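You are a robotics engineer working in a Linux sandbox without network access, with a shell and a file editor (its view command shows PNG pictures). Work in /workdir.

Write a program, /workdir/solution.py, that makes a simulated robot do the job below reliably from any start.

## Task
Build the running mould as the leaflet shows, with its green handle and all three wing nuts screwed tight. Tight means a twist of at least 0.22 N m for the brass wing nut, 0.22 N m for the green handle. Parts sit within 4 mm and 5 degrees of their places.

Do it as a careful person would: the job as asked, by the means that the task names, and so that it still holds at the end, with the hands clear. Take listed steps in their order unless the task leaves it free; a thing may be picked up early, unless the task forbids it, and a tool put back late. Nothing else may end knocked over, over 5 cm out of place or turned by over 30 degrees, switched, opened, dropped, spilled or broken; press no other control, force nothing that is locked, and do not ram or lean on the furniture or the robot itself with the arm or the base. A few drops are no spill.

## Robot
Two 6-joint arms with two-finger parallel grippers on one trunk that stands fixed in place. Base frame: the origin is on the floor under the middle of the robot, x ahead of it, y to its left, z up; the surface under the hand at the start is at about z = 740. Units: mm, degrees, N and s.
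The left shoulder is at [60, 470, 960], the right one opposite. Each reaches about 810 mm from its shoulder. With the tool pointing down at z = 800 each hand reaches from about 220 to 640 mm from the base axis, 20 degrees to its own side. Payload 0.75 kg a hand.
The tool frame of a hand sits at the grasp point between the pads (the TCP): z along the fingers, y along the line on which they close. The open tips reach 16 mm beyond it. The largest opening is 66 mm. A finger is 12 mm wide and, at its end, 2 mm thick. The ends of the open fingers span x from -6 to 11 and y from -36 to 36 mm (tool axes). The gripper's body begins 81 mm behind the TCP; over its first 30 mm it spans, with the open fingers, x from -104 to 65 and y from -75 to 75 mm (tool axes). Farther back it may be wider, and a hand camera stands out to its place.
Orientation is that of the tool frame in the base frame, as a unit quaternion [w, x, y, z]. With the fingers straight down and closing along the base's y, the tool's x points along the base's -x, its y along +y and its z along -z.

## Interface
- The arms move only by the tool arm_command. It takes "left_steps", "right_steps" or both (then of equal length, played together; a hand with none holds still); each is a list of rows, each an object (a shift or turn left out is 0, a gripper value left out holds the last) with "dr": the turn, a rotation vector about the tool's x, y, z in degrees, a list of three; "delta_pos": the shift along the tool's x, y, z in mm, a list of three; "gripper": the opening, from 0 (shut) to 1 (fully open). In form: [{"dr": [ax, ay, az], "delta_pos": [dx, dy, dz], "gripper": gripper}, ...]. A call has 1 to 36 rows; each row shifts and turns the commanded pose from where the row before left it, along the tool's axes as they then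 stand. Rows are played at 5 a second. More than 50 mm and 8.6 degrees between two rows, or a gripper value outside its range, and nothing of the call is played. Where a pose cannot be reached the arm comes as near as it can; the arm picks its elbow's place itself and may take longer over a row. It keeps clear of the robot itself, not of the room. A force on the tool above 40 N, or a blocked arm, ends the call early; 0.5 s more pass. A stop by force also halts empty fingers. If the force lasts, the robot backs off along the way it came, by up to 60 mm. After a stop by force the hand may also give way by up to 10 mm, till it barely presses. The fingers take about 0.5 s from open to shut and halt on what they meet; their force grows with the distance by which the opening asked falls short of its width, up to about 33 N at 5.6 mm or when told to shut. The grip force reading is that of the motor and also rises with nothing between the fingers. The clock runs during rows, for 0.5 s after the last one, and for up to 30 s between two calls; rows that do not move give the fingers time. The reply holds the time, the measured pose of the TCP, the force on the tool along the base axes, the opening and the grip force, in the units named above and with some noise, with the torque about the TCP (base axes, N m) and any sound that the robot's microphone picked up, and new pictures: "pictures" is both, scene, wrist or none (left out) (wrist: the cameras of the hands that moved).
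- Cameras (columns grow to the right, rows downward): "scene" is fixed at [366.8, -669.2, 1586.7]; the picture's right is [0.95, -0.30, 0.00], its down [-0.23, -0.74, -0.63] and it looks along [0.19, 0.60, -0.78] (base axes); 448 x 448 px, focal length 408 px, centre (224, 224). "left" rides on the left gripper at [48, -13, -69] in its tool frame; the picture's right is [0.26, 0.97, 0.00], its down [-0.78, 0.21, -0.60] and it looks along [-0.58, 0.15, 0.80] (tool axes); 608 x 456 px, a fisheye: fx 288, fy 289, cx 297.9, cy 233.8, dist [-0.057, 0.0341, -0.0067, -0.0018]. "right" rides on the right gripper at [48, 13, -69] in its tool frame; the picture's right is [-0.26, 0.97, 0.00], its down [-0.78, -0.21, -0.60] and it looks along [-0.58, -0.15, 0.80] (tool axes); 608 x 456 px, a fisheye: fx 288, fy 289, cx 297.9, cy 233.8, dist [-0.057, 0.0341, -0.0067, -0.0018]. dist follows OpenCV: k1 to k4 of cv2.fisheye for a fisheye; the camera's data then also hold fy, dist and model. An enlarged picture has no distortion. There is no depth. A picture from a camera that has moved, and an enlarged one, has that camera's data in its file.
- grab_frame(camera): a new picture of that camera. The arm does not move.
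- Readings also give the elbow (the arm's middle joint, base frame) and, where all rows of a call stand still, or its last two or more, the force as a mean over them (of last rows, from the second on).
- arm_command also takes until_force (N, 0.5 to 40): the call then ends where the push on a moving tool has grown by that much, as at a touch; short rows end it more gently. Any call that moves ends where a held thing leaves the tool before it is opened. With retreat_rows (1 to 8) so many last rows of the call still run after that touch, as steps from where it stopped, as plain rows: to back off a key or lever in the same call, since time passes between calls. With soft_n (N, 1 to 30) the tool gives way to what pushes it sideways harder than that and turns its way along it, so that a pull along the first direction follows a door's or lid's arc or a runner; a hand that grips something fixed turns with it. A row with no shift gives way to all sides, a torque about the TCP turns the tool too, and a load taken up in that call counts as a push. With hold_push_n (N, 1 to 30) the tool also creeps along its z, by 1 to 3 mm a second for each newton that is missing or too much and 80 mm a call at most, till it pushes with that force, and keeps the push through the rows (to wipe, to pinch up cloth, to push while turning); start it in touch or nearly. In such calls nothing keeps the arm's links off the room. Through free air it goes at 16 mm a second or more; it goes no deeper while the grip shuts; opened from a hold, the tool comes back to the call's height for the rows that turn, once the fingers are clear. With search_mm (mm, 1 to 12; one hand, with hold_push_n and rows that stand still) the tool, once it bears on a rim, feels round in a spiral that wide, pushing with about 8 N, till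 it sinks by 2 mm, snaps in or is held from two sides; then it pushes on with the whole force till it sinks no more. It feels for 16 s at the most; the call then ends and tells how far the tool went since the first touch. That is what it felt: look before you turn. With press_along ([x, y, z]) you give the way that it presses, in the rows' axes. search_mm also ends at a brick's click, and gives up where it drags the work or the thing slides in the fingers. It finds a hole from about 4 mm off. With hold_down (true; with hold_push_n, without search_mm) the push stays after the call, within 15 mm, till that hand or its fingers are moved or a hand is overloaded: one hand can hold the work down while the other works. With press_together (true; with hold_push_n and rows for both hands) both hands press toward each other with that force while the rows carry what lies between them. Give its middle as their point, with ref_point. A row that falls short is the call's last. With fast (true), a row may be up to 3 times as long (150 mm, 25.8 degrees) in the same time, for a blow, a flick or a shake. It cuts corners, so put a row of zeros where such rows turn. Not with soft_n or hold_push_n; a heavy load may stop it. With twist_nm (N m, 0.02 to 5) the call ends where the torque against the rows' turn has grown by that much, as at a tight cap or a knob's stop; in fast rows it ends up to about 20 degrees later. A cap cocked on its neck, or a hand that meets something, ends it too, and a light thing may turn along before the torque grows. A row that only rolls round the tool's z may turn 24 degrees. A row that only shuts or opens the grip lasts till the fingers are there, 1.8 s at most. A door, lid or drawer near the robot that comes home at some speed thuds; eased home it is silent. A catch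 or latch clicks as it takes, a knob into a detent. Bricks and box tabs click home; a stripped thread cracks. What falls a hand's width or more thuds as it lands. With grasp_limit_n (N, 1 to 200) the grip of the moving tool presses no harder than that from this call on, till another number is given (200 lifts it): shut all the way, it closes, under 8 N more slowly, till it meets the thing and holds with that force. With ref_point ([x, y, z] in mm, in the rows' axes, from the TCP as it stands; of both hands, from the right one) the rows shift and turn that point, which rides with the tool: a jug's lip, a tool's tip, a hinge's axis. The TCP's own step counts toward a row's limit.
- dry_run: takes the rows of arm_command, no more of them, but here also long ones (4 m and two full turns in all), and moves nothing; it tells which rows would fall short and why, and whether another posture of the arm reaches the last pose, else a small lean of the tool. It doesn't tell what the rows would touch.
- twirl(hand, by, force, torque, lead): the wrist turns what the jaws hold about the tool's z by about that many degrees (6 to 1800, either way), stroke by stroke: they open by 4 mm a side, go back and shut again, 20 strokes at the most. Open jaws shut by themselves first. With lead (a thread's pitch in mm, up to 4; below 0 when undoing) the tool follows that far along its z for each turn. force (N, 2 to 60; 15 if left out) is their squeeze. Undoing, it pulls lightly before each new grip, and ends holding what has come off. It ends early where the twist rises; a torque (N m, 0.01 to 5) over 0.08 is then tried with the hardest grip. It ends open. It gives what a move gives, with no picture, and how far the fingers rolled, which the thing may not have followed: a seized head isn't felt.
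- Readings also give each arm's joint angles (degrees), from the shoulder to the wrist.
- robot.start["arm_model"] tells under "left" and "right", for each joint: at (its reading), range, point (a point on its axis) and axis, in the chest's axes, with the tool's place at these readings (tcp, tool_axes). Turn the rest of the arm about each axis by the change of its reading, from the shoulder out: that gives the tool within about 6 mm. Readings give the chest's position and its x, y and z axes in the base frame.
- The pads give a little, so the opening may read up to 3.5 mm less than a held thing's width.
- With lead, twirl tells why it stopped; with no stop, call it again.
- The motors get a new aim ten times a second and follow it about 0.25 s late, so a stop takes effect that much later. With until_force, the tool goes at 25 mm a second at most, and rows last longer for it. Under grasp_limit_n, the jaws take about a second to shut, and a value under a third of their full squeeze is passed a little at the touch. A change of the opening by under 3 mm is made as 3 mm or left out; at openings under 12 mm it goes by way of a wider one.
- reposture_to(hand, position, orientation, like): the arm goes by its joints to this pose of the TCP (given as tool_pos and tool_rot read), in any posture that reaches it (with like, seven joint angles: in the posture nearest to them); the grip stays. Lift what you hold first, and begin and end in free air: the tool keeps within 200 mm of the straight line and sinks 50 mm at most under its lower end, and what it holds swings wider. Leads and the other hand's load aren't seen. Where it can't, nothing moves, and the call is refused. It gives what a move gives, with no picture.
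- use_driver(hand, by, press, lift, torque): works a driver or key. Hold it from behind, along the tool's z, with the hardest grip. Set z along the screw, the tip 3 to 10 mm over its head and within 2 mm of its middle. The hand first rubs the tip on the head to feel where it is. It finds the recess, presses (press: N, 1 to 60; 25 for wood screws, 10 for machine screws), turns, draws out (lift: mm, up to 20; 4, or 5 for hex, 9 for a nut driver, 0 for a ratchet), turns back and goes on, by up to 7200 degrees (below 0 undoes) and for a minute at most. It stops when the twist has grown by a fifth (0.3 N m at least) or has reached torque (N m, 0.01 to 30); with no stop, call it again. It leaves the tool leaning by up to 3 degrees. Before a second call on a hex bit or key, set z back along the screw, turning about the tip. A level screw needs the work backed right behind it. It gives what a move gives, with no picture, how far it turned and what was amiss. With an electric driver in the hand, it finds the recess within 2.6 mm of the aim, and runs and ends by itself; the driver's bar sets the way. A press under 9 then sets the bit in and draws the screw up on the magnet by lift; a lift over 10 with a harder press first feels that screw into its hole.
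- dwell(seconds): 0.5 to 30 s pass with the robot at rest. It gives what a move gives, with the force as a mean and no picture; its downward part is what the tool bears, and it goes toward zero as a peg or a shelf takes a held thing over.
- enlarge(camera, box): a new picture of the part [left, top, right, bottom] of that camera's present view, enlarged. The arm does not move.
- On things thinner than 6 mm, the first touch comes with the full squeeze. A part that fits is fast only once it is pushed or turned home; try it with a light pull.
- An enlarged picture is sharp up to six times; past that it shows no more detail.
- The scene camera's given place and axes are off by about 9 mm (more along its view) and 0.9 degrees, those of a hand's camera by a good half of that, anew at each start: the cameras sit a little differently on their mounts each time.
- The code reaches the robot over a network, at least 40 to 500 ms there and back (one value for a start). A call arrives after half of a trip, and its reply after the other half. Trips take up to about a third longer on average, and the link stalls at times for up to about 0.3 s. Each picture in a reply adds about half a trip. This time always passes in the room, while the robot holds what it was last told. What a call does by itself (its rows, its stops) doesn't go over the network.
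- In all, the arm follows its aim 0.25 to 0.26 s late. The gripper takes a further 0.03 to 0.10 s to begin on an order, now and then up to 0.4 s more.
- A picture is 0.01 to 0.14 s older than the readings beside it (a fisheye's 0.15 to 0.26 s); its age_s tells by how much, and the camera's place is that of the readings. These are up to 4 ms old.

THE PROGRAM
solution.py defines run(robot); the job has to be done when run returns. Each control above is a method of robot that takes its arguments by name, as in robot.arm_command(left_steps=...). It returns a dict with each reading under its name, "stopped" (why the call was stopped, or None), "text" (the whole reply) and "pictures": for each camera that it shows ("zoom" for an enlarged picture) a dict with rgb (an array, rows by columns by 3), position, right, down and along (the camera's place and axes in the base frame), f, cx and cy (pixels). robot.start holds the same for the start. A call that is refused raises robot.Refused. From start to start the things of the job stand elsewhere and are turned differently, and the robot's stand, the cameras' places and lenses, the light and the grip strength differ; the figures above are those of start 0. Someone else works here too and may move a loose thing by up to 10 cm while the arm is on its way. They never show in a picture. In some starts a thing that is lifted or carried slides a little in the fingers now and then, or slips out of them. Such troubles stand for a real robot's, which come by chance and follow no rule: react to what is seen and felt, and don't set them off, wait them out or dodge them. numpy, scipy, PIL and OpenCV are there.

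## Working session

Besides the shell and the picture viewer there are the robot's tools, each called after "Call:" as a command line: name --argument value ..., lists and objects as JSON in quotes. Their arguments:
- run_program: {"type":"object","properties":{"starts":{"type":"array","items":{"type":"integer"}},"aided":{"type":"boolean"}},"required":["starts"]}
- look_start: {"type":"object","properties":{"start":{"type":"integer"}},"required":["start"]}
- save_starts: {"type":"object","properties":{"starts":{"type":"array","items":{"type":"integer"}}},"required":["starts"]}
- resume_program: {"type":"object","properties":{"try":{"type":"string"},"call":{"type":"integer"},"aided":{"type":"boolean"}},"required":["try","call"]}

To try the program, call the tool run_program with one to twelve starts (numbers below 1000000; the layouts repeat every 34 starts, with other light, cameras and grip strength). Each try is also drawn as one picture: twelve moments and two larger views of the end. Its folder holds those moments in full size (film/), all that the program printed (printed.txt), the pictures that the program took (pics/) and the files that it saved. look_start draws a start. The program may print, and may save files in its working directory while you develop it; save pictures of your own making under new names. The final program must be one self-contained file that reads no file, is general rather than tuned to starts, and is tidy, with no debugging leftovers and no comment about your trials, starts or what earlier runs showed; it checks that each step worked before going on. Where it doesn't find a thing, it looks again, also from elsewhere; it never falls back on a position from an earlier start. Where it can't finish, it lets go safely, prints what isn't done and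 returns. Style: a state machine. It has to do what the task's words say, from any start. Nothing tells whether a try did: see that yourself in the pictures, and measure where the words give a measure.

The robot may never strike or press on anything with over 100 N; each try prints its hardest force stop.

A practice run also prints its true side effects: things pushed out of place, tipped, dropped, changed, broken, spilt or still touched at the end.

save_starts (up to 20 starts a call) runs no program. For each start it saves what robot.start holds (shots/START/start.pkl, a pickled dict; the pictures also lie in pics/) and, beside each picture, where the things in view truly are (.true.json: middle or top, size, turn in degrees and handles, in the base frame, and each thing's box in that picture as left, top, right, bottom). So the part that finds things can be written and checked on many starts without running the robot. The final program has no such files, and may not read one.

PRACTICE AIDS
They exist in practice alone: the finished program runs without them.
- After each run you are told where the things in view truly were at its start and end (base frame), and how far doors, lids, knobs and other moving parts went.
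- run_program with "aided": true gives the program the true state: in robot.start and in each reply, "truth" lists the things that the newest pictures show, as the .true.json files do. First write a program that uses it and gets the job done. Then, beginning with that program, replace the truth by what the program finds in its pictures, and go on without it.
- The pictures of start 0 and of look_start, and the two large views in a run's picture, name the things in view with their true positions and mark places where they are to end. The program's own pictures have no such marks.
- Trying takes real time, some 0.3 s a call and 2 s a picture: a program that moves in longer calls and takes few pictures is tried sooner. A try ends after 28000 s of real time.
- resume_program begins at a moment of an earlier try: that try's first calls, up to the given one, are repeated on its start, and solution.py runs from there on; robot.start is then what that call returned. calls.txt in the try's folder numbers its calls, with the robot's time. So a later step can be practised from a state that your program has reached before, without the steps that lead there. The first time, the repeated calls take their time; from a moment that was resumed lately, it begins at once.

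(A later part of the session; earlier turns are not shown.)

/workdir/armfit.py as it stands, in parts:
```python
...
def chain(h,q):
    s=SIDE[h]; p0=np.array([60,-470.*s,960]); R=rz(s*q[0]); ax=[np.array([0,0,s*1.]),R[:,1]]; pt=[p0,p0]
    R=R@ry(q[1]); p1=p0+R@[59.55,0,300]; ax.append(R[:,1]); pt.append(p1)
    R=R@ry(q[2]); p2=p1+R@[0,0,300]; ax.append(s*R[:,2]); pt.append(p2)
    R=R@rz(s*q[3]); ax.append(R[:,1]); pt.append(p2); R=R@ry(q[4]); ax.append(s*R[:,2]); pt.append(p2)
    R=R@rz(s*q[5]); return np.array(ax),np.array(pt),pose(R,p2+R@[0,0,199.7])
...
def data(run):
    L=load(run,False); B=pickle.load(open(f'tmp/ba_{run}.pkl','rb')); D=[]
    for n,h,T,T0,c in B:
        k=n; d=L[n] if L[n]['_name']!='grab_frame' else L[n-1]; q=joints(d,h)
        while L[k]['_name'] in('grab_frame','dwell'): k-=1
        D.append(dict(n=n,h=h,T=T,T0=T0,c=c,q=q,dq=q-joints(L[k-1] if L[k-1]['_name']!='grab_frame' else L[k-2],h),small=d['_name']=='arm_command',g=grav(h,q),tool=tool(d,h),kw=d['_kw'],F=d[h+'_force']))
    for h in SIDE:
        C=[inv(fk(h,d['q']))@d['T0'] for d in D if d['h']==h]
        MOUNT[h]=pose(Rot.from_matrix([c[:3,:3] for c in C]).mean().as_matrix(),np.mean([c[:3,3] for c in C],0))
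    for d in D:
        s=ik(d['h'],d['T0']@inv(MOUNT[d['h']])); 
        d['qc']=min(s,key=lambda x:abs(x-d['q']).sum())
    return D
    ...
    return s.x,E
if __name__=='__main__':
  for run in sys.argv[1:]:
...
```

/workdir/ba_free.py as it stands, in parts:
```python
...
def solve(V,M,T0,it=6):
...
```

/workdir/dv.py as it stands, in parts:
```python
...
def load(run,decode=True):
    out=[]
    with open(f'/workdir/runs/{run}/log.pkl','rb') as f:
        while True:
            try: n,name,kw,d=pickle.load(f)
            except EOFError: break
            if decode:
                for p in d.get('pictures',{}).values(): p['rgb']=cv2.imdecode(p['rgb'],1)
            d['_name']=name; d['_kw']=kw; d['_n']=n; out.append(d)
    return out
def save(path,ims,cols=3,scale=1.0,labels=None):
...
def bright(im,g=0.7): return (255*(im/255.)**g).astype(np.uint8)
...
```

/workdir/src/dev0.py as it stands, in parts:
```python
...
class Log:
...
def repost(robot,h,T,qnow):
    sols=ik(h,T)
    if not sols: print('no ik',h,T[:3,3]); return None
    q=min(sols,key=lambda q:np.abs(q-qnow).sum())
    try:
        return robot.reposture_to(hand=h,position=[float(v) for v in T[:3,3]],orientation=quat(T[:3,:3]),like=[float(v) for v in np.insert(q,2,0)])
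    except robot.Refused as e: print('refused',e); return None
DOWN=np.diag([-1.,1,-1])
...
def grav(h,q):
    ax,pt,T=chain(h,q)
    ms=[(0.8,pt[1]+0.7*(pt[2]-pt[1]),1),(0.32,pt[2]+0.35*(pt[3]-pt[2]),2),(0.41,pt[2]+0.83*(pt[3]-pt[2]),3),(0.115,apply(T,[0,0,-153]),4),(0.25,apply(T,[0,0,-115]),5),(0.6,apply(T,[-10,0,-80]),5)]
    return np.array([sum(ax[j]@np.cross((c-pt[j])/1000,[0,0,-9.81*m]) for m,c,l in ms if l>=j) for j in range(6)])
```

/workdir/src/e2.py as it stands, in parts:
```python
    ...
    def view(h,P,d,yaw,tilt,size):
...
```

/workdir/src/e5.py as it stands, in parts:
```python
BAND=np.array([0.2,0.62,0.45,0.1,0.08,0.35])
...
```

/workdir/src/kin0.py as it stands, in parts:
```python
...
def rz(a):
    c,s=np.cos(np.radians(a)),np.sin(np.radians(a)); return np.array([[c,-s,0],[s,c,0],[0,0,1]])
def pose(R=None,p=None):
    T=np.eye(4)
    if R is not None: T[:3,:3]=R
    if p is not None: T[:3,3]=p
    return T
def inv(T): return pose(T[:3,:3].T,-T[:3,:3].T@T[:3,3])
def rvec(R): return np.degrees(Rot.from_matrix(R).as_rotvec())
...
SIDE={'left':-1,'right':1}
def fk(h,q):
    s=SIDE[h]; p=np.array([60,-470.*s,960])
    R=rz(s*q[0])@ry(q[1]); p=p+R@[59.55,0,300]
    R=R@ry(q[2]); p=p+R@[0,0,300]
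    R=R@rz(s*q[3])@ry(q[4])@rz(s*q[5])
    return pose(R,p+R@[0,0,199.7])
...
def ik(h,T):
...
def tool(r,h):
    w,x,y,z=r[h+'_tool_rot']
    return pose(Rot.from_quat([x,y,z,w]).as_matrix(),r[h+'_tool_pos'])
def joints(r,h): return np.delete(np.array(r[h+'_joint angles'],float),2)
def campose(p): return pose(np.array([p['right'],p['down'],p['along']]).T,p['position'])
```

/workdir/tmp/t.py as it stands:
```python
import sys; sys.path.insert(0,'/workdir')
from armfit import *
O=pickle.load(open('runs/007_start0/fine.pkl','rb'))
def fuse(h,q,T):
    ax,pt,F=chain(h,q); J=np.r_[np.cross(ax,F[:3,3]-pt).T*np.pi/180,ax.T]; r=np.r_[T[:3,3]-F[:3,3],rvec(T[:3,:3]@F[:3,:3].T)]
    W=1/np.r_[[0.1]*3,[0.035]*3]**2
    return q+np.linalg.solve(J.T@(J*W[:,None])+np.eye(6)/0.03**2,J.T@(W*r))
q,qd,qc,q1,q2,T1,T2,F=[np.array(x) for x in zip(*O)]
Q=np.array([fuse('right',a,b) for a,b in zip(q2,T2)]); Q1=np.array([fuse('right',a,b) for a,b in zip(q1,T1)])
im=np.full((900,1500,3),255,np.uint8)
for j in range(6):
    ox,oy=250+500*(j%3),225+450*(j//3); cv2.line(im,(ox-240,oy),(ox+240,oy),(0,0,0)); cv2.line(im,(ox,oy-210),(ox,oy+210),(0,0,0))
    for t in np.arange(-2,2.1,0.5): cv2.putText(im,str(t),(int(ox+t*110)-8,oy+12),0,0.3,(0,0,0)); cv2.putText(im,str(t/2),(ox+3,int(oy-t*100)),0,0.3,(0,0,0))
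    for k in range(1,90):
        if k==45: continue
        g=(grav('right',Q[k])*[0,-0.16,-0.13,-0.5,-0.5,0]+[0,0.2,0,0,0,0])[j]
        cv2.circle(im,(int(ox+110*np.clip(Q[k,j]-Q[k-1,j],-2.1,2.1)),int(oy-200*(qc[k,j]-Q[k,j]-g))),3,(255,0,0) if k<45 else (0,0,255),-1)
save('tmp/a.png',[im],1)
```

View /workdir/tmp/a.png

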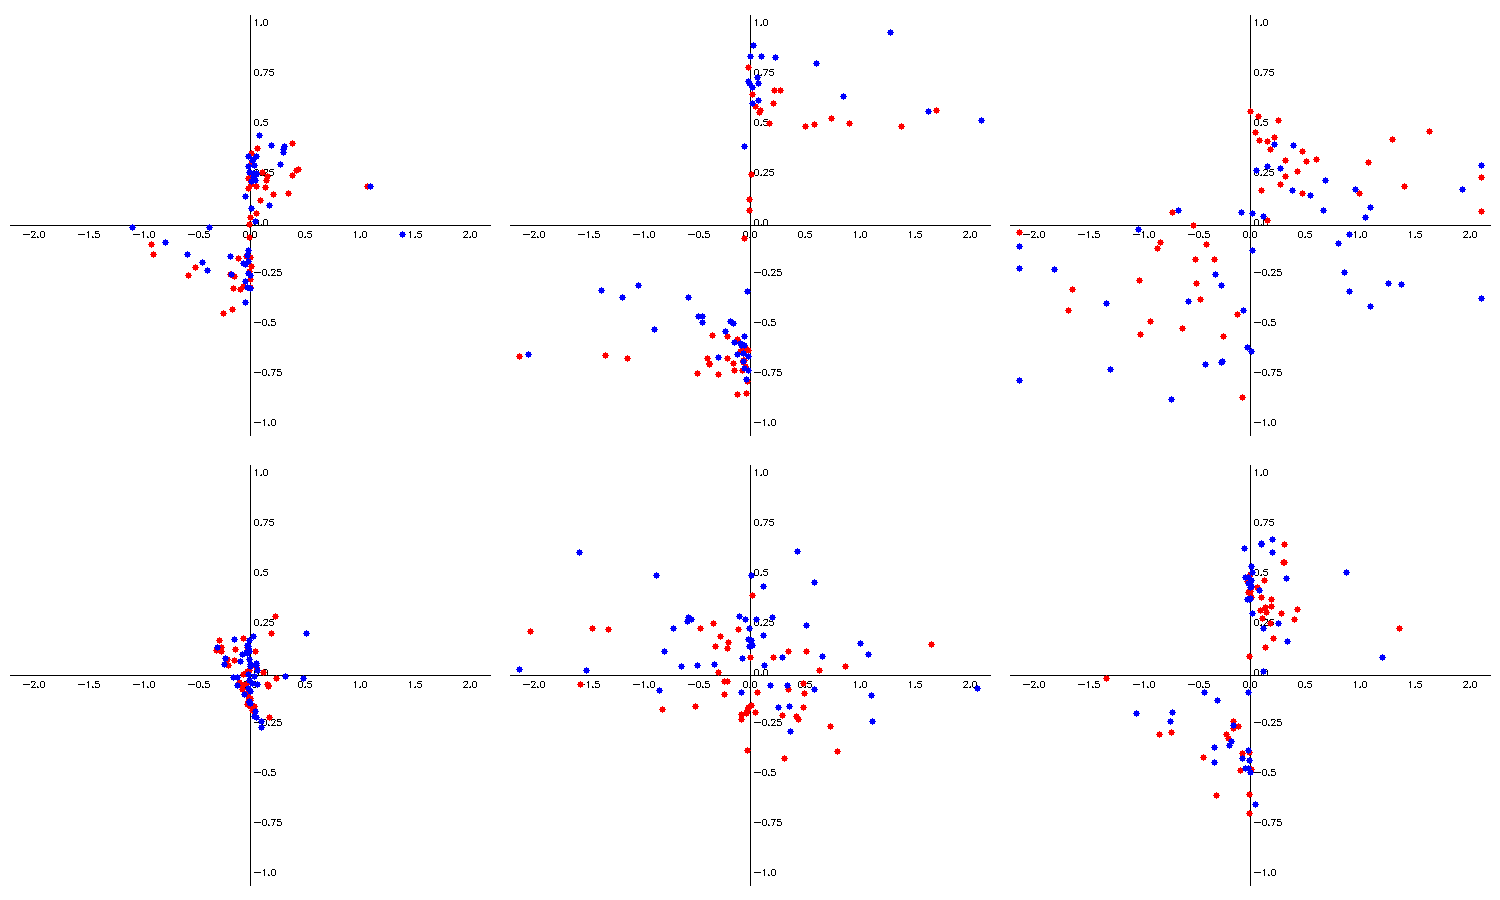

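```bash
cd /workdir; cat >> tmp/t.py <<'EOF'
h='right'; BAND=np.array([0.22,0.6,0.42,0.15,0.12,0.35])
rows=[]
for k in range(1,90):
    if k==45: continue
    m=Q[k]-Q[k-1]
    sag=grav(h,Q[k])*[0,-0.16,-0.13,-0.5,-0.5,0]+[0,0.2,0,0,0,0]
    A=fk(h,Q[k]+sag+BAND*np.sign(m)); C=fk(h,qc[k]); P=fk(h,qc[k-1])
    if (abs(m[[1,2,4]])>0.08).all():
        rows.append(np.r_[k,A[:3,3]-C[:3,3],rvec(A[:3,:3]@C[:3,:3].T),C[:3,3]-P[:3,3],rvec(C[:3,:3]@P[:3,:3].T)])
R=np.array(rows); print(R[:22]); print(R[:,1:7].std(0)); print(np.corrcoef(R[:,1:].T)[:6])
EOF
python3 tmp/t.py
```

```text
[[  2.     1.16  -0.4    1.01  -0.26  -0.11   0.02   6.81   7.14   2.16   0.23  -0.66   0.03]
 [  3.     0.18   0.08   1.31  -0.16   0.14   0.04   1.89   0.56   0.81  -0.09  -0.27  -0.  ]
 [  5.    -0.41  -0.4    0.32  -0.13  -0.01   0.12   5.72   1.05  -4.57  -0.47   0.33   0.48]
 [  7.    -0.78   0.13   0.7    0.09   0.35  -0.06   6.04  -0.13  -0.01   0.25  -0.28   0.27]
 [  9.    -1.44   0.51  -2.25  -0.15  -0.03   0.02  -6.79 -15.17  11.85   0.99  -0.39   0.35]
 [ 10.    -0.71   0.88  -0.11   0.17   0.32  -0.18   5.6    0.81  -7.52  -0.65   0.24   0.07]
 [ 11.    -0.23   0.97   0.76   0.12   0.25  -0.06  -1.01   4.43  -0.96   0.07   0.07  -0.38]
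 [ 12.    -0.82   0.46  -1.06  -0.16  -0.04   0.65  -1.87  -2.96   6.58   0.32  -0.35   0.19]
 [ 13.    -0.31  -0.77  -1.12   0.06   0.35  -0.14  -4.25   0.07  -2.26  -0.11  -0.    -0.08]
 [ 14.     0.4   -0.91  -0.54  -0.07  -0.07   0.01   6.44  -9.34  -1.84  -0.16   0.22   0.17]
 [ 16.     0.1   -0.21  -1.11  -0.17  -0.21   0.14  -0.47  -1.01  -0.44  -0.05   0.21   0.06]
 [ 17.     2.65  -2.02   0.86   0.06   0.12  -0.38  -0.38   5.45   5.45   0.51  -0.57   0.51]
 [ 18.    -0.63  -0.16  -0.13  -0.03   0.09  -0.1   -3.38   9.11   5.82   0.6   -0.32  -0.84]
 [ 20.     0.31  -0.07  -0.07   0.15   0.21  -0.07   4.87   5.26   1.79  -0.05  -0.12   0.03]
 [ 23.    -0.56   0.79  -0.82   0.08   0.2   -0.03  -1.43   6.78   7.53   0.54  -0.29  -0.36]
 [ 27.    -0.25  -0.85  -1.72  -0.03   0.25   0.16   1.28 -13.57  -1.47   0.5   -0.23   0.49]
 [ 28.    -0.32   0.84  -0.06   0.28  -0.04   0.77   0.81   4.92  -7.81  -0.28   0.5   -0.19]
 [ 29.     0.32  -2.43  -1.87  -0.27   0.21  -0.37  -4.44  -6.72  11.22   0.24  -0.34  -0.11]
 [ 36.     0.36   0.42  -0.82   0.09  -0.18   0.11  11.38  -0.01 -18.32  -0.2    0.47   0.2 ]
 [ 38.    -0.34   0.49  -0.7    0.19  -0.05   0.02  -0.56  -7.55  -7.39  -0.47   0.41   0.06]
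 [ 41.     0.36   0.04  -0.17  -0.14  -0.16   0.06  -9.03   0.56   1.1   -0.1    0.14  -0.32]
 [ 44.    -1.09   0.84  -0.73  -0.14   0.06  -0.11  -0.66  -9.56  -6.51  -0.76   0.37   0.42]]
[1.03 0.99 1.07 0.16 0.19 0.27]
[[ 1.   -0.4   0.34  0.07 -0.07 -0.01  0.23  0.13  0.1   0.05 -0.24  0.2 ]
 [-0.4   1.    0.29  0.43 -0.06  0.22 -0.03  0.27 -0.38 -0.19  0.3  -0.3 ]
 [ 0.34  0.29  1.    0.31  0.06  0.04  0.32  0.59 -0.3  -0.24  0.05 -0.14]
 [ 0.07  0.43  0.31  1.    0.27 -0.01 -0.02  0.24 -0.41 -0.23  0.25 -0.26]
 [-0.07 -0.06  0.06  0.27  1.   -0.31 -0.12  0.1   0.17  0.17 -0.32 -0.13]
 [-0.01  0.22  0.04 -0.01 -0.31  1.    0.07  0.08 -0.09  0.1   0.06 -0.16]]
```

```bash
cd /workdir; cat > src/e6.py <<'EOF'
def run(robot):
    robot=Log(robot); r=robot.start
    park=np.array([-30,-35,120,0,90,0.])
    for h in SIDE: repost(robot,h,fk(h,park),park)
    h='right'; out=[]
    T=pose(rz(20)@DOWN,[400,-150,900]); q0=ik(h,T)[0]; r=repost(robot,h,T,q0); aim=T
    for j in range(6):
        qc=q0.copy()
        for s in [1]*16+[-1]*32+[1]*16:
            qc[j]+=s*0.12; new=fk(h,qc); D=inv(aim)@new; aim=new
            r=robot.arm_command(right_steps=[{'delta_pos':D[:3,3].tolist(),'dr':rvec(D[:3,:3]).tolist()}])
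            out.append((j,qc.copy(),joints(r,h),tool(r,h),r['right_force'],r['t']))
    pickle.dump(out,open('fine.pkl','wb'))
EOF
cat src/kin0.py src/dev0.py src/e6.py > solution.py
```

```text
(no output)
```

Call:
run_program --starts '[0]' --aided true

```text
start 0: the program ran to its end; ended at 377 s after 387 calls; force stops 0; side effects: none; picture: runs/008_start0/film.png
truly, at the start (base frame, mm): mould slipper middle [542.0, 8.0, 791.0], turned -57.0 degrees; mould stock middle [481.0, 213.0, 791.0], turned -78.0 degrees; zinc template middle [455.0, 308.0, 789.0], turned -93.0 degrees; red brace middle [476.0, -281.0, 746.0], turned 84.0 degrees; red brace middle [578.0, -306.0, 746.0], turned 95.0 degrees; green handle middle [621.0, -153.0, 757.0], turned 7.0 degrees; brass wing nut middle [362.0, 53.0, 748.0], turned -103.0 degrees; brass wing nut middle [365.0, -423.0, 748.0], turned -66.0 degrees; brass wing nut middle [673.0, -384.0, 748.0], turned -175.0 degrees; template rest middle [456.0, 308.0, 781.0], turned -93.0 degrees
truly, at the end (base frame, mm): mould slipper middle [542.0, 8.0, 791.0], turned -57.0 degrees; mould stock middle [481.0, 213.0, 791.0], turned -78.0 degrees; zinc template middle [455.0, 308.0, 789.0], turned -93.0 degrees; red brace middle [476.0, -281.0, 746.0], turned 84.0 degrees; red brace middle [578.0, -306.0, 746.0], turned 95.0 degrees; green handle middle [621.0, -153.0, 757.0], turned 7.0 degrees; brass wing nut middle [362.0, 53.0, 748.0], turned -103.0 degrees; brass wing nut middle [365.0, -423.0, 748.0], turned -66.0 degrees; brass wing nut middle [673.0, -384.0, 748.0], turned -175.0 degrees; leaflet middle [816.0, -55.0, 873.0], turned -79.0 degrees
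```

```bash
cd /workdir; cat >> armfit.py <<'EOF'
def fuse(h,q,T):
    ax,pt,F=chain(h,q); J=np.r_[np.cross(ax,F[:3,3]-pt).T*np.pi/180,ax.T]; r=np.r_[T[:3,3]-F[:3,3],rvec(T[:3,:3]@F[:3,:3].T)]
    W=1/np.r_[[0.1]*3,[0.035]*3]**2
    return q+np.linalg.solve(J.T@(J*W[:,None])+np.eye(6)/0.03**2,J.T@(W*r))
EOF
cat > tmp/t.py <<'EOF'
import sys; sys.path.insert(0,'/workdir')
from armfit import *
O=pickle.load(open(sorted(glob.glob('runs/*/fine.pkl'))[-1],'rb'))
J,qc,q,T,F,t=[np.array(x) for x in zip(*O)]
Q=np.array([fuse('right',a,b) for a,b in zip(q,T)]); q0=qc[63]
im=np.full((1200,1600,3),255,np.uint8)
for j in range(6):
    oy=100+200*j; cv2.line(im,(0,oy),(1600,oy),(200,200,200))
    for a,col in ((qc[:,j]-q0[j],(0,0,0)),(Q[:,j]-q0[j],(255,0,0))):
        cv2.polylines(im,[np.c_[np.arange(len(a))*4+20,oy-a*45].astype(np.int32)],False,col,1,cv2.LINE_AA)
save('tmp/a.png',[im],1)
EOF
python3 tmp/t.py
```

```text
(no output)
```

View /workdir/tmp/a.png

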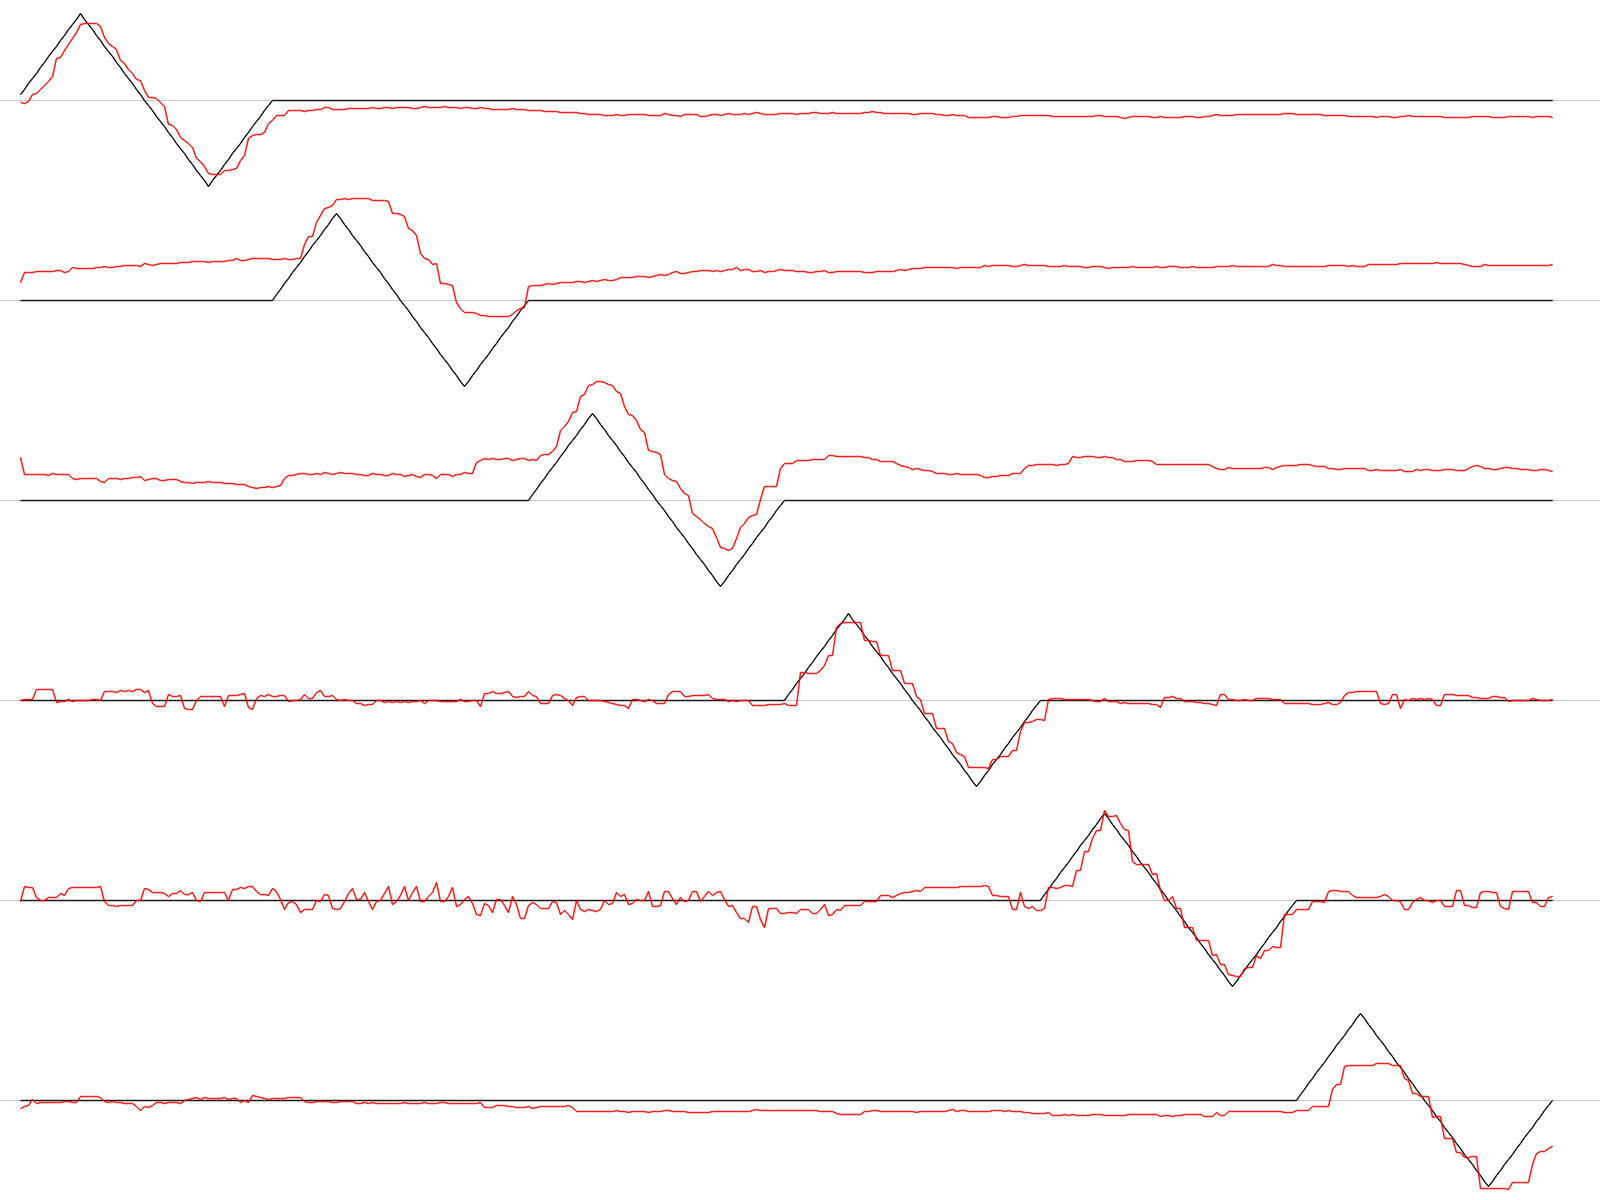

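```bash
cd /workdir
cat > src/p1_geometry.py <<'EOF'
"""Builds the running mould of the leaflet with two soft arms and their hand cameras.

The program calibrates both arms on the bench's texture, finds the parts by fitting their
shapes to the pictures, and then runs a state machine with one state for each step of the job.
Lengths are in mm and angles in degrees; poses are 4 x 4 matrices in the base frame.
"""
import itertools

import cv2
import numpy as np
from scipy.spatial import ConvexHull
from scipy.spatial.transform import Rotation

BENCH = 740.0
X, Y, Z = np.eye(3)


# ---------------------------------------------------------------- geometry

def rx(angle):
    c, s = np.cos(np.radians(angle)), np.sin(np.radians(angle))
    return np.array([[1, 0, 0], [0, c, -s], [0, s, c]])


def ry(angle):
    c, s = np.cos(np.radians(angle)), np.sin(np.radians(angle))
    return np.array([[c, 0, s], [0, 1, 0], [-s, 0, c]])


def rz(angle):
    c, s = np.cos(np.radians(angle)), np.sin(np.radians(angle))
    return np.array([[c, -s, 0], [s, c, 0], [0, 0, 1]])


def rmat(vector):
    return cv2.Rodrigues(np.radians(np.asarray(vector, float)))[0]


def rvec(R):
    return np.degrees(Rotation.from_matrix(R[:3, :3]).as_rotvec())


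def pose(R=None, p=None):
    T = np.eye(4)
    if R is not None:
        T[:3, :3] = R
    if p is not None:
        T[:3, 3] = p
    return T


def inv(T):
    return pose(T[:3, :3].T, -T[:3, :3].T @ T[:3, 3])


def apply(T, points):
    return np.asarray(points) @ T[:3, :3].T + T[:3, 3]


def shifted(T, by):
    return pose(T[:3, :3], T[:3, 3] + by)


def turned(T, R, about):
    return pose(R @ T[:3, :3], about + R @ (T[:3, 3] - about))


def blend(A, B, share):
    turn = rmat(share * rvec(B[:3, :3] @ A[:3, :3].T))
    return pose(turn @ A[:3, :3], A[:3, 3] + share * (B[:3, 3] - A[:3, 3]))


def norm(v):
    return np.linalg.norm(v, axis=-1)


def unit(v):
    v = np.asarray(v, float)
    return v / np.maximum(norm(v)[..., None], 1e-12)


def angle_between(a, b):
    return float(np.degrees(np.arccos(np.clip(unit(a) @ unit(b), -1, 1))))


def azimuth(v):
    return float(np.degrees(np.arctan2(v[1], v[0])))


def gap(A, B):
    """Distance and angle between two poses."""
    return float(norm(A[:3, 3] - B[:3, 3])), float(norm(rvec(A[:3, :3] @ B[:3, :3].T)))


def swing(a, b):
    """The least rotation that turns direction a into b."""
    return rmat(unit(np.cross(a, b)) * angle_between(a, b))


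def frame(z, y, p):
    """The pose at p with this z axis and its y axis nearest to y."""
    z = unit(z)
    x = unit(np.cross(y, z))
    return pose(np.array([x, np.cross(z, x), z]).T, p)


EOF
cat > src/p2_shapes.py <<'EOF'
# ---------------------------------------------------------------- shapes

class Shape:
    """Convex solids, for hiding and for collisions, and the edges that a camera sees of them."""

    def __init__(self):
        self.hulls, self.edges, self.lathes = [], [], []

    def solid(self, corners):
        self.hulls.append(np.asarray(corners, float))
        return self

    def line(self, points, closed=False):
        points = np.asarray(points, float)
        self.edges += list(zip(points, np.roll(points, -1, 0)))[:None if closed else -1]
        return self

    def prism(self, axis, span, outline, pieces=None, sharp=None):
        """An outline drawn out along an axis; a hollow outline needs its convex pieces."""
        ends = [np.insert(np.array(outline, float), axis, at, 1) for at in span]
        self.line(ends[0], True).line(ends[1], True)
        self.edges += [(ends[0][i], ends[1][i]) for i in sharp or range(len(outline))]
        for piece in pieces or [outline]:
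            self.solid(np.vstack([np.insert(np.array(piece, float), axis, at, 1) for at in span]))
        return self

    def box(self, x, y, z):
        return self.prism(2, z, rectangle(x, y))

    def block(self, x, y, z):
        return self.solid(list(itertools.product(x, y, z)))

    def ring(self, x, y, z, radius):
        return self.line(circle(radius, 20, z) + [x, y, 0], True)

    def lathe(self, x, y, profile):
        """A turned body about a vertical axis, from its (radius, height) profile."""
        self.lathes.append((np.array([x, y, 0.0]), np.array(profile, float)))
        return self

    def stud(self, x, y, foot, top):
        self.lathe(x, y, [(STUD, foot), (STUD, top - 1)]).ring(x, y, top, STUD - 0.7)
        return self.solid(np.vstack([circle(STUD, 8, z) for z in (foot, top - 0.5)]) + [x, y, 0])

    def done(self, spacing=6.0):
        planes, skin = [], []
        for corners in self.hulls:
            hull = ConvexHull(corners)
            planes.append(np.unique(hull.equations.round(5), axis=0))
            skin.append(corners[hull.vertices])
            for i, j in {tuple(sorted(e)) for t in hull.simplices for e in itertools.combinations(t, 2)}:
                count = int(norm(corners[i] - corners[j]) / spacing) + 2
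                skin.append(np.linspace(corners[i], corners[j], count)[1:-1])
        self.planes = np.vstack(planes).astype(np.float32)
        self.first = np.cumsum([0] + [len(p) for p in planes[:-1]])
        skin = np.vstack(skin)
        self.skin = skin[np.unique((skin / (0.6 * spacing)).round(), axis=0, return_index=True)[1]]
        self.corners = np.vstack(self.hulls)
        self.centre = (self.corners.min(0) + self.corners.max(0)) / 2
        self.radius = norm(self.corners - self.centre).max()
        self.edges = np.array(self.edges).reshape(-1, 2, 3)
        return self

    def distance(self, points):
        """How far points lie outside at the least; below 0 inside."""
        heights = self.planes[:, :3] @ points.T.astype(np.float32) + self.planes[:, 3:]
        return np.maximum.reduceat(heights, self.first).min(0)

    def hides(self, eye, points, grow=-0.2):
        """Which points the shape, grown by so much, hides from the eye."""
        outside = (self.planes[:, :3] @ eye + self.planes[:, 3] - grow).astype(np.float32)[:, None]
        rate = self.planes[:, :3] @ (points - eye).T.astype(np.float32)
        rate[np.abs(rate) < 1e-6] = 1e-6
        at = -outside / rate
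        enter = np.maximum.reduceat(np.where(rate < 0, at, 0), self.first)
        leave = np.minimum.reduceat(np.where(rate > 0, at, 1), self.first)
        return (np.maximum(enter, 0) < np.minimum(leave, 1)).any(0)

    def contours(self, eye):
        """The edges, with the outlines that the turned bodies show to this eye."""
        found = [self.edges]
        for centre, profile in self.lathes:
            to_eye = eye - centre
            ends = np.stack([profile[:-1], profile[1:]], 1)
            radius, height = ends[..., 0], ends[..., 1]
            slope = np.diff(radius) / np.diff(height)
            cosine = (radius + slope * (to_eye[2] - height)) / max(np.hypot(*to_eye[:2]), 1e-6)
            for side in (-1, 1):
                turn = np.arctan2(to_eye[1], to_eye[0]) + side * np.arccos(np.clip(cosine, -1, 1))
                rim = np.stack([radius * np.cos(turn), radius * np.sin(turn), height], -1) + centre
                found.append(np.where(np.abs(cosine[..., None]) < 1, rim, np.nan))
        return np.vstack(found)


def rectangle(a, b):
    return [(a[0], b[0]), (a[1], b[0]), (a[1], b[1]), (a[0], b[1])]


def circle(radius, count, z=0.0):
    turn = np.arange(count) * 2 * np.pi / count
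    return np.stack([radius * np.cos(turn), radius * np.sin(turn), np.full(count, z)], 1)


EOF
cat > src/p3_vision.py <<'EOF'
# ---------------------------------------------------------------- pictures and fitting

class Body:
    """A shape at a pose."""

    def __init__(self, name, shape, T):
        self.name, self.shape, self.T = name, shape, T

    @property
    def centre(self):
        return apply(self.T, self.shape.centre)

    def at(self, T):
        return Body(self.name, self.shape, T)


class View:
    """A picture, the pose of its camera, and the parts of the robot that may be in its way."""

    def __init__(self, picture, T, blinds=()):
        self.rgb, self.T, self.blinds = picture['rgb'], T, list(blinds)
        self.focal = np.array([picture['f'], picture.get('fy', picture['f'])])
        self.middle = np.array([picture['cx'], picture['cy']]) - 0.5
        self.lens = picture.get('dist')
        self.size = np.array(self.rgb.shape[1::-1])
        self.cache = {}

    @property
    def centre(self):
        return self.T[:3, 3]

    def _stretch(self, angle):
        k, a = self.lens, np.minimum(angle * angle, 1.8)
        return 1 + a * (k[0] + a * (k[1] + a * (k[2] + a * k[3])))

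    def project(self, points):
        local = (points - self.T[:3, 3]) @ self.T[:3, :3]
        if self.lens is None:
            return local[..., :2] / np.maximum(local[..., 2:], 1e-3) * self.focal + self.middle
        off = np.maximum(norm(local[..., :2]), 1e-9)
        angle = np.arctan2(off, local[..., 2])
        return local[..., :2] * (angle * self._stretch(angle) / off)[..., None] * self.focal + self.middle

    def rays(self, pixels):
        flat = (pixels - self.middle) / self.focal
        if self.lens is None:
            local = unit(np.concatenate([flat, np.ones_like(flat[..., :1])], -1))
        else:
            angle = off = np.maximum(norm(flat), 1e-9)[..., None]
            for _ in range(5):
                angle = off / self._stretch(angle)
            local = np.concatenate([flat / off * np.sin(angle), np.cos(angle)], -1)
        return local @ self.T[:3, :3].T

    def ground(self, pixels, z=BENCH):
        rays = self.rays(pixels)
        return self.centre + rays * (z - self.centre[2]) / np.minimum(rays[..., 2:], -1e-3)

    def shows(self, pixels, margin=3):
        inside = ((pixels >= margin) & (pixels < self.size - 1 - margin)).all(-1)
        if self.lens is not None:
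            inside &= norm(pixels - self.middle) < IMAGE_CIRCLE - margin
        return inside

    def sees(self, points, bodies=()):
        """Which points lie in the picture with none of these bodies or the robot before them."""
        seen = self.shows(self.project(points))
        for body, grow in [(b, -0.2) for b in bodies] + [(b, 0.8) for b in self.blinds]:
            towards = body.centre - self.centre
            along = np.clip((points - self.centre) @ towards / norm(points - self.centre) ** 2, 0, 1)
            near = seen & (norm((points - self.centre) * along[:, None] - towards) < body.shape.radius + 2)
            if near.any():
                back = inv(body.T)
                seen[near] = ~body.shape.hides(apply(back, self.centre), apply(back, points[near]), grow)
        return seen

    def smooth(self):
        if 'smooth' not in self.cache:
            self.cache['smooth'] = cv2.GaussianBlur(np.sqrt(self.rgb.astype(np.float32) + 8), (0, 0), 0.7)
        return self.cache['smooth']


IMAGE_CIRCLE = 292


def sample(image, pixels):
    """The image between its pixels; pixels has two leading axes."""
    return cv2.remap(image, pixels.astype(np.float32), None, cv2.INTER_LINEAR, borderMode=cv2.BORDER_REPLICATE)


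def edge_points(view, body, bodies, spacing):
    """Points so many pixels apart on the body's visible edges: their edge, share along it and place."""
    edges = body.shape.contours(apply(inv(body.T), view.centre))
    whole = np.flatnonzero(np.isfinite(edges).all((1, 2)))
    ends = apply(body.T, edges[whole])
    lengths = norm(np.diff(unit(ends - view.centre), axis=1))[:, 0] * view.focal[0]
    run = np.concatenate([[0], np.cumsum(lengths)])
    at = np.arange(spacing / 2, run[-1], spacing)
    index = np.searchsorted(run, at) - 1
    share = (at - run[index]) / lengths[index]
    points = ends[index, 0] + share[:, None] * (ends[index, 1] - ends[index, 0])
    seen = view.sees(points, bodies)
    return whole[index[seen]], share[seen], edges[whole[index[seen]]]


class Edges:
    """The steps of colour that a picture shows across a body's edges, up to reach pixels off."""

    def __init__(self, view, body, bodies, reach, spacing=5.0):
        self.view, self.body = view, body
        self.index, self.share, ends = edge_points(view, body, bodies, spacing)
        self.points = ends[:, 0] + self.share[:, None] * (ends[:, 1] - ends[:, 0])
        if not len(ends):
            return
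        self.pixels = view.project(apply(body.T, self.points))
        along = unit(view.project(apply(body.T, self.points + 0.1 * unit(ends[:, 1] - ends[:, 0]))) - self.pixels)
        self.across = along[:, ::-1] * [1, -1]
        offsets = np.arange(-reach - 2, reach + 3)
        line = self.pixels[:, None] + self.across[:, None] * offsets[:, None]
        profile = sum(sample(view.smooth(), line + k * along[:, None]) for k in (-1.5, 0, 1.5)) / 3
        step = norm(profile[:, 2:] - profile[:, :-2])
        left, mid, right = step[:, :-2], step[:, 1:-1], step[:, 2:]
        peak = (mid >= left) & (mid > right) & view.shows(line[:, 2:-2])
        strength = np.where(peak, np.clip((mid - 0.22) / 0.6, 0, 1), 0)
        place = offsets[2:-2] + 0.5 * (right - left) / np.maximum(2 * mid - left - right, 1e-6)
        best = np.argsort(-np.where(peak, mid, 0), 1)[:, :4]
        self.strength = np.take_along_axis(strength, best, 1)
        self.offset = np.take_along_axis(np.where(peak, place, 0), best, 1)

    def misses(self, width):
        """For each point: how far it lies from its likeliest step, and that step's weight."""
        moved = ((self.view.project(apply(self.body.T, self.points)) - self.pixels) * self.across).sum(1)
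        miss = moved[:, None] - self.offset
        weight = self.strength / (1 + (miss / width) ** 2) ** 2
        best = weight.argmax(1)[:, None]
        return np.take_along_axis(miss, best, 1)[:, 0], np.take_along_axis(weight, best, 1)[:, 0]

    def slopes(self):
        """The points in the room, and how their misses grow as they move along its axes."""
        points = apply(self.body.T, self.points)
        pixels = self.view.project(points + 0.01 * np.vstack([np.zeros(3), np.eye(3)])[:, None])
        return points, ((pixels[1:] - pixels[0]) * self.across).sum(-1).T / 0.01


def nudge(thing, step):
    thing.T = shifted(turned(thing.T, rmat(step[3:]), thing.centre), step[:3])


def fit(views, loose, fixed=(), reaches=(8, 4, 2), spacing=5.0):
    """Moves bodies and views till the bodies' edges lie on those in the pictures.

    loose maps each thing that may move to its slack: three shifts and three turns.
    Returns for each body the share of its edge points that found an edge, and their number.
    """
    things = list(loose)
    start = [(t.centre.copy(), t.T[:3, :3].copy()) for t in things]
    slot = {t: slice(6 * i, 6 * i + 6) for i, t in enumerate(things)}
    prior = np.concatenate([np.asarray(loose[t], float) ** -2 for t in things])
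    shown = [t for t in things if isinstance(t, Body)]
    for reach in reaches:
        found = [Edges(v, b, shown + list(fixed), reach, spacing) for v in views for b in shown]
        found = [e for e in found if len(e.points)]
        for width in (0.7 * reach, 0.45 * reach, 0.35 * reach):
            drift = np.concatenate([np.r_[t.centre - c, rvec(t.T[:3, :3] @ R.T)] for t, (c, R) in zip(things, start)])
            H, g = np.diag(prior), prior * drift
            for edges in found:
                miss, weight = edges.misses(width)
                points, slopes = edges.slopes()
                J = np.zeros((len(miss), len(prior)))
                for thing, sign in ((edges.body, 1), (edges.view, -1)):
                    if thing in slot:
                        J[:, slot[thing]] = sign * np.hstack([slopes, np.radians(np.cross(points - thing.centre, slopes))])
                weight = weight / (0.7 + 0.3 * reach) ** 2
                H, g = H + J.T @ (J * weight[:, None]), g + J.T @ (weight * miss)
            step = -np.linalg.solve(H, g)
            for thing in things:
                nudge(thing, step[slot[thing]])
    result = {}
    for body in shown:
        weights = np.concatenate([e.misses(1.5)[1] for e in found if e.body is body] + [[]])
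        result[body] = float(weights.sum() / max(len(weights), 1)), len(weights)
    return result


EOF
cat > dims.py <<'EOF'
import sys,pickle,glob
sys.path.insert(0,'/workdir')
import dv, armfit
for f in ('p1_geometry','p2_shapes','p3_vision'): exec(open(f'/workdir/src/{f}.py').read())
STUD=4.0
P0=dict(sl=130,sw=25,sh=17,px=110,pa=16,pb=18,lo=70,hi=82,ci=9.5,cb=32,ct=20,ch=38,cw=22,s0=88,s1=91,s2=103,sr=4,
 t=9,y0=-46,y1=175,top=70,n=26,nh=18,a0=31,a1=151,sy=135,s3=103,hr=4.75,
 bl=103,bw=12,bh=12,bx=87,br=5.2,
 rl=97.5,rw=30,rh=10,wl=85,ww=8,wh=82,
 fw=11.5,f0=-18,f1=159,ft=72,fr=5,fs=135,th=2,p0=28,pz=2,q0=33,q1=149,lz=58,l0=28,l1=159)
ARCH=[(0,17.5),(1,20.3),(4,21.5),(7,20.3),(9,21.8),(11,25.2),(15,26.4),(18,26.2),(27,30.1),(37,33),(47,34.7),(60,35.3)]
for i,(a,b) in enumerate(ARCH): P0[f'az{i}']=b; P0[f'tz{i}']=b-2
def arch(p,k,a0,a1):
    half=[(a*(a1-a0)/120,p[f'{k}{i}']) for i,(a,b) in enumerate(ARCH)]
    return [(a0+a,b) for a,b in half]+[(a1-a,b) for a,b in half[-2::-1]]
def shapes(p,fin=True):
    global STUD; STUD=p['sr']; S={}
    s=Shape().box((-p['sl'],p['sl']),(-p['sw'],p['sw']),(0,p['sh']))
    for g,top,st in ((-1,p['lo'],p['s1']),(1,p['hi'],p['s2'])):
        s.box((g*p['px']-p['pa'],g*p['px']+p['pa']),(-p['pb'],p['pb']),(p['sh'],top)).stud(g*p['px'],0,top,st)
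        s.prism(1,(-p['cw'],p['cw']),[(g*p['ci'],p['sh']),(g*p['cb'],p['sh']),(g*p['ct'],p['ch']),(g*p['ci'],p['ch'])])
    S['slipper']=s.stud(0,0,p['sh'],p['s0'])
    A=arch(p,'az',p['a0'],p['a1']); T=p['top']
    out=[(p['a1'],0),(p['y1'],0),(p['y1'],T),(p['y0'],T),(p['y0'],0),(-p['n'],0),(-p['n'],p['nh']),(p['n'],p['nh']),(p['n'],0),(p['a0'],0)]+A
    pcs=[rectangle((p['y0'],-p['n']),(0,T)),rectangle((p['y0'],p['a0']),(p['nh'],T)),rectangle((p['n'],p['a0']),(0,T)),rectangle((p['a1'],p['y1']),(0,T)),rectangle((p['y0'],p['y1']),(A[11][1],T)),[A[2],A[5],A[9],(A[9][0],T),(p['n'],T)],[A[-3],A[-6],A[-10],(A[-10][0],T),(p['y1'],T)]]
    S['stock']=Shape().prism(0,(-p['t'],p['t']),out,pcs,range(10)).ring(0,0,T,p['hr']).stud(0,p['sy'],T,p['s3'])
    S['brace']=Shape().box((-p['bl'],p['bl']),(-p['bw'],p['bw']),(0,p['bh'])).ring(-p['bx'],0,p['bh'],p['br']).ring(p['bx'],0,p['bh'],p['br'])
    S['rest']=Shape().box((-p['rw'],p['rw']),(-p['rl'],p['rl']),(0,p['rh'])).box((-p['ww'],p['ww']),(-p['wl'],p['wl']),(p['rh'],p['wh']))
    A=arch(p,'tz',p['q0'],p['q1']); T=p['ft']; w=p['fw']; th=p['th']
    out=[(p['q1'],p['pz']),(p['f1'],p['pz']),(p['f1'],T-th),(p['p0'],T-th),(p['p0'],p['pz']),(p['q0'],p['pz'])]+A
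    pcs=[rectangle((p['p0'],p['q0']),(p['pz'],T)),rectangle((p['q1'],p['f1']),(p['pz'],T)),rectangle((p['p0'],p['f1']),(A[11][1],T)),[A[2],A[5],A[9],(A[9][0],T),(p['p0'],T)],[A[-3],A[-6],A[-10],(A[-10][0],T),(p['f1'],T)]]
    s=Shape().prism(0,(w-th,w),out,pcs,range(6)).box((-w,w),(p['f0'],p['f1']),(T-th,T)).box((-w,th-w),(p['l0'],p['l1']),(p['lz'],T-th))
    for y in (0,p['fs']): s.ring(0,y,T,p['fr']).ring(0,y,T-th,p['fr'])
    S['template']=s
    for s in S.values():
        if fin: s.done()
        else: s.edges=np.array(s.edges).reshape(-1,2,3)
    return S
def fingers(T,w):
    s=Shape()
    for g in (-1,1):
        s.solid([(x,g*(w/2+y),z) for z,xs,ys in ((16,(-2.3,8.3),(0,2)),(-35,(-21,20),(4.3,22)),(-55,(-29,30),(6,26.5)),(-74,(-21,21),(6,26.5))) for x in xs for y in ys])
    return Body('hand',s.done(),T)
def draw(v,bodies,col=(255,255,0),k=2):
    im=cv2.resize(dv.bright(v.rgb),None,fx=k,fy=k,interpolation=cv2.INTER_CUBIC)
    for b in bodies:
        i,sh,e=edge_points(v,b,bodies,5/k)
        for u in (v.project(apply(b.T,e[:,0]+sh[:,None]*(e[:,1]-e[:,0])))+0.5)*k-0.5: cv2.circle(im,tuple((u*8).round().astype(int)),4,col,-1,cv2.LINE_AA,3)
    return im
def calib(run):
    D=[d for d in armfit.data(run) if not d['small'] and d['c']>300]
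    def base(a,d,F):
        c=np.array([60,-470.*dv.SIDE[d['h']],960]); return pose(None,c+a[-3:])@pose(rmat([a[-5],a[-4],0]))@pose(None,-c)@F
    x,E=armfit.fit(D,lambda a,d:a[:6],11,False,base); return x,dict(armfit.MOUNT)
def truecam(cal,h,p):
    x,M=cal; a=x[4:].reshape(2,-1)[int(h=='right')]; c=np.array([60,-470.*dv.SIDE[h],960])
    q=min(dv.ik(h,dv.campose(p)@inv(M[h])),key=lambda q:abs(q[3]))
    F=pose(None,c+a[-3:])@pose(rmat([a[-5],a[-4],0]))@pose(None,-c)@dv.fk(h,q+a[6:12])
    return F@pose(rmat(a[3:6]),a[:3])@M[h],F
def views(run,cal,every=1):
    V=[];h=None
    for d in dv.load(run)[1:]:
        if d['_name'] in('grab_frame','enlarge') and d['_kw']['camera']!='scene':
            h=d['_kw']['camera']; p=list(d['pictures'].values())[0]; T,F=truecam(cal,h,p); V.append(View(p,T,[fingers(F@pose(rz(0)),66)]))
    return V[::every]
if __name__=='__main__':
    cal={r:calib(r) for r in('006_start0','006_start16')}; pickle.dump(cal,open('tmp/cal.pkl','wb'))
EOF
export OMP_NUM_THREADS=1 OPENBLAS_NUM_THREADS=1; python3 dims.py; cat > tmp/t.py <<'EOF'
exec(open('/workdir/dims.py').read().replace("__name__=='__main__'","0"))
cal=pickle.load(open('tmp/cal.pkl','rb')); S=shapes(P0)
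V=[v for v in views('004_start0',cal['006_start0']) if v.lens is None]
def put(n,c,yaw): return Body(n,S[n],pose(rz(yaw),np.array([c[0],c[1],740])-rz(yaw)@(S[n].centre*[1,1,0])))
B=[put('slipper',(542,8),-57),put('stock',(481,213),-78),put('rest',(456,308),-93),put('template',(455,308),-93),put('brace',(476,-281),84)]
B[3].T[2,3]+=12
dv.save('tmp/a.png',[draw(V[i],B,k=1.4) for i in (2,5,7,8)],2)
EOF
python3 tmp/t.py
```

```text
(no output)
```

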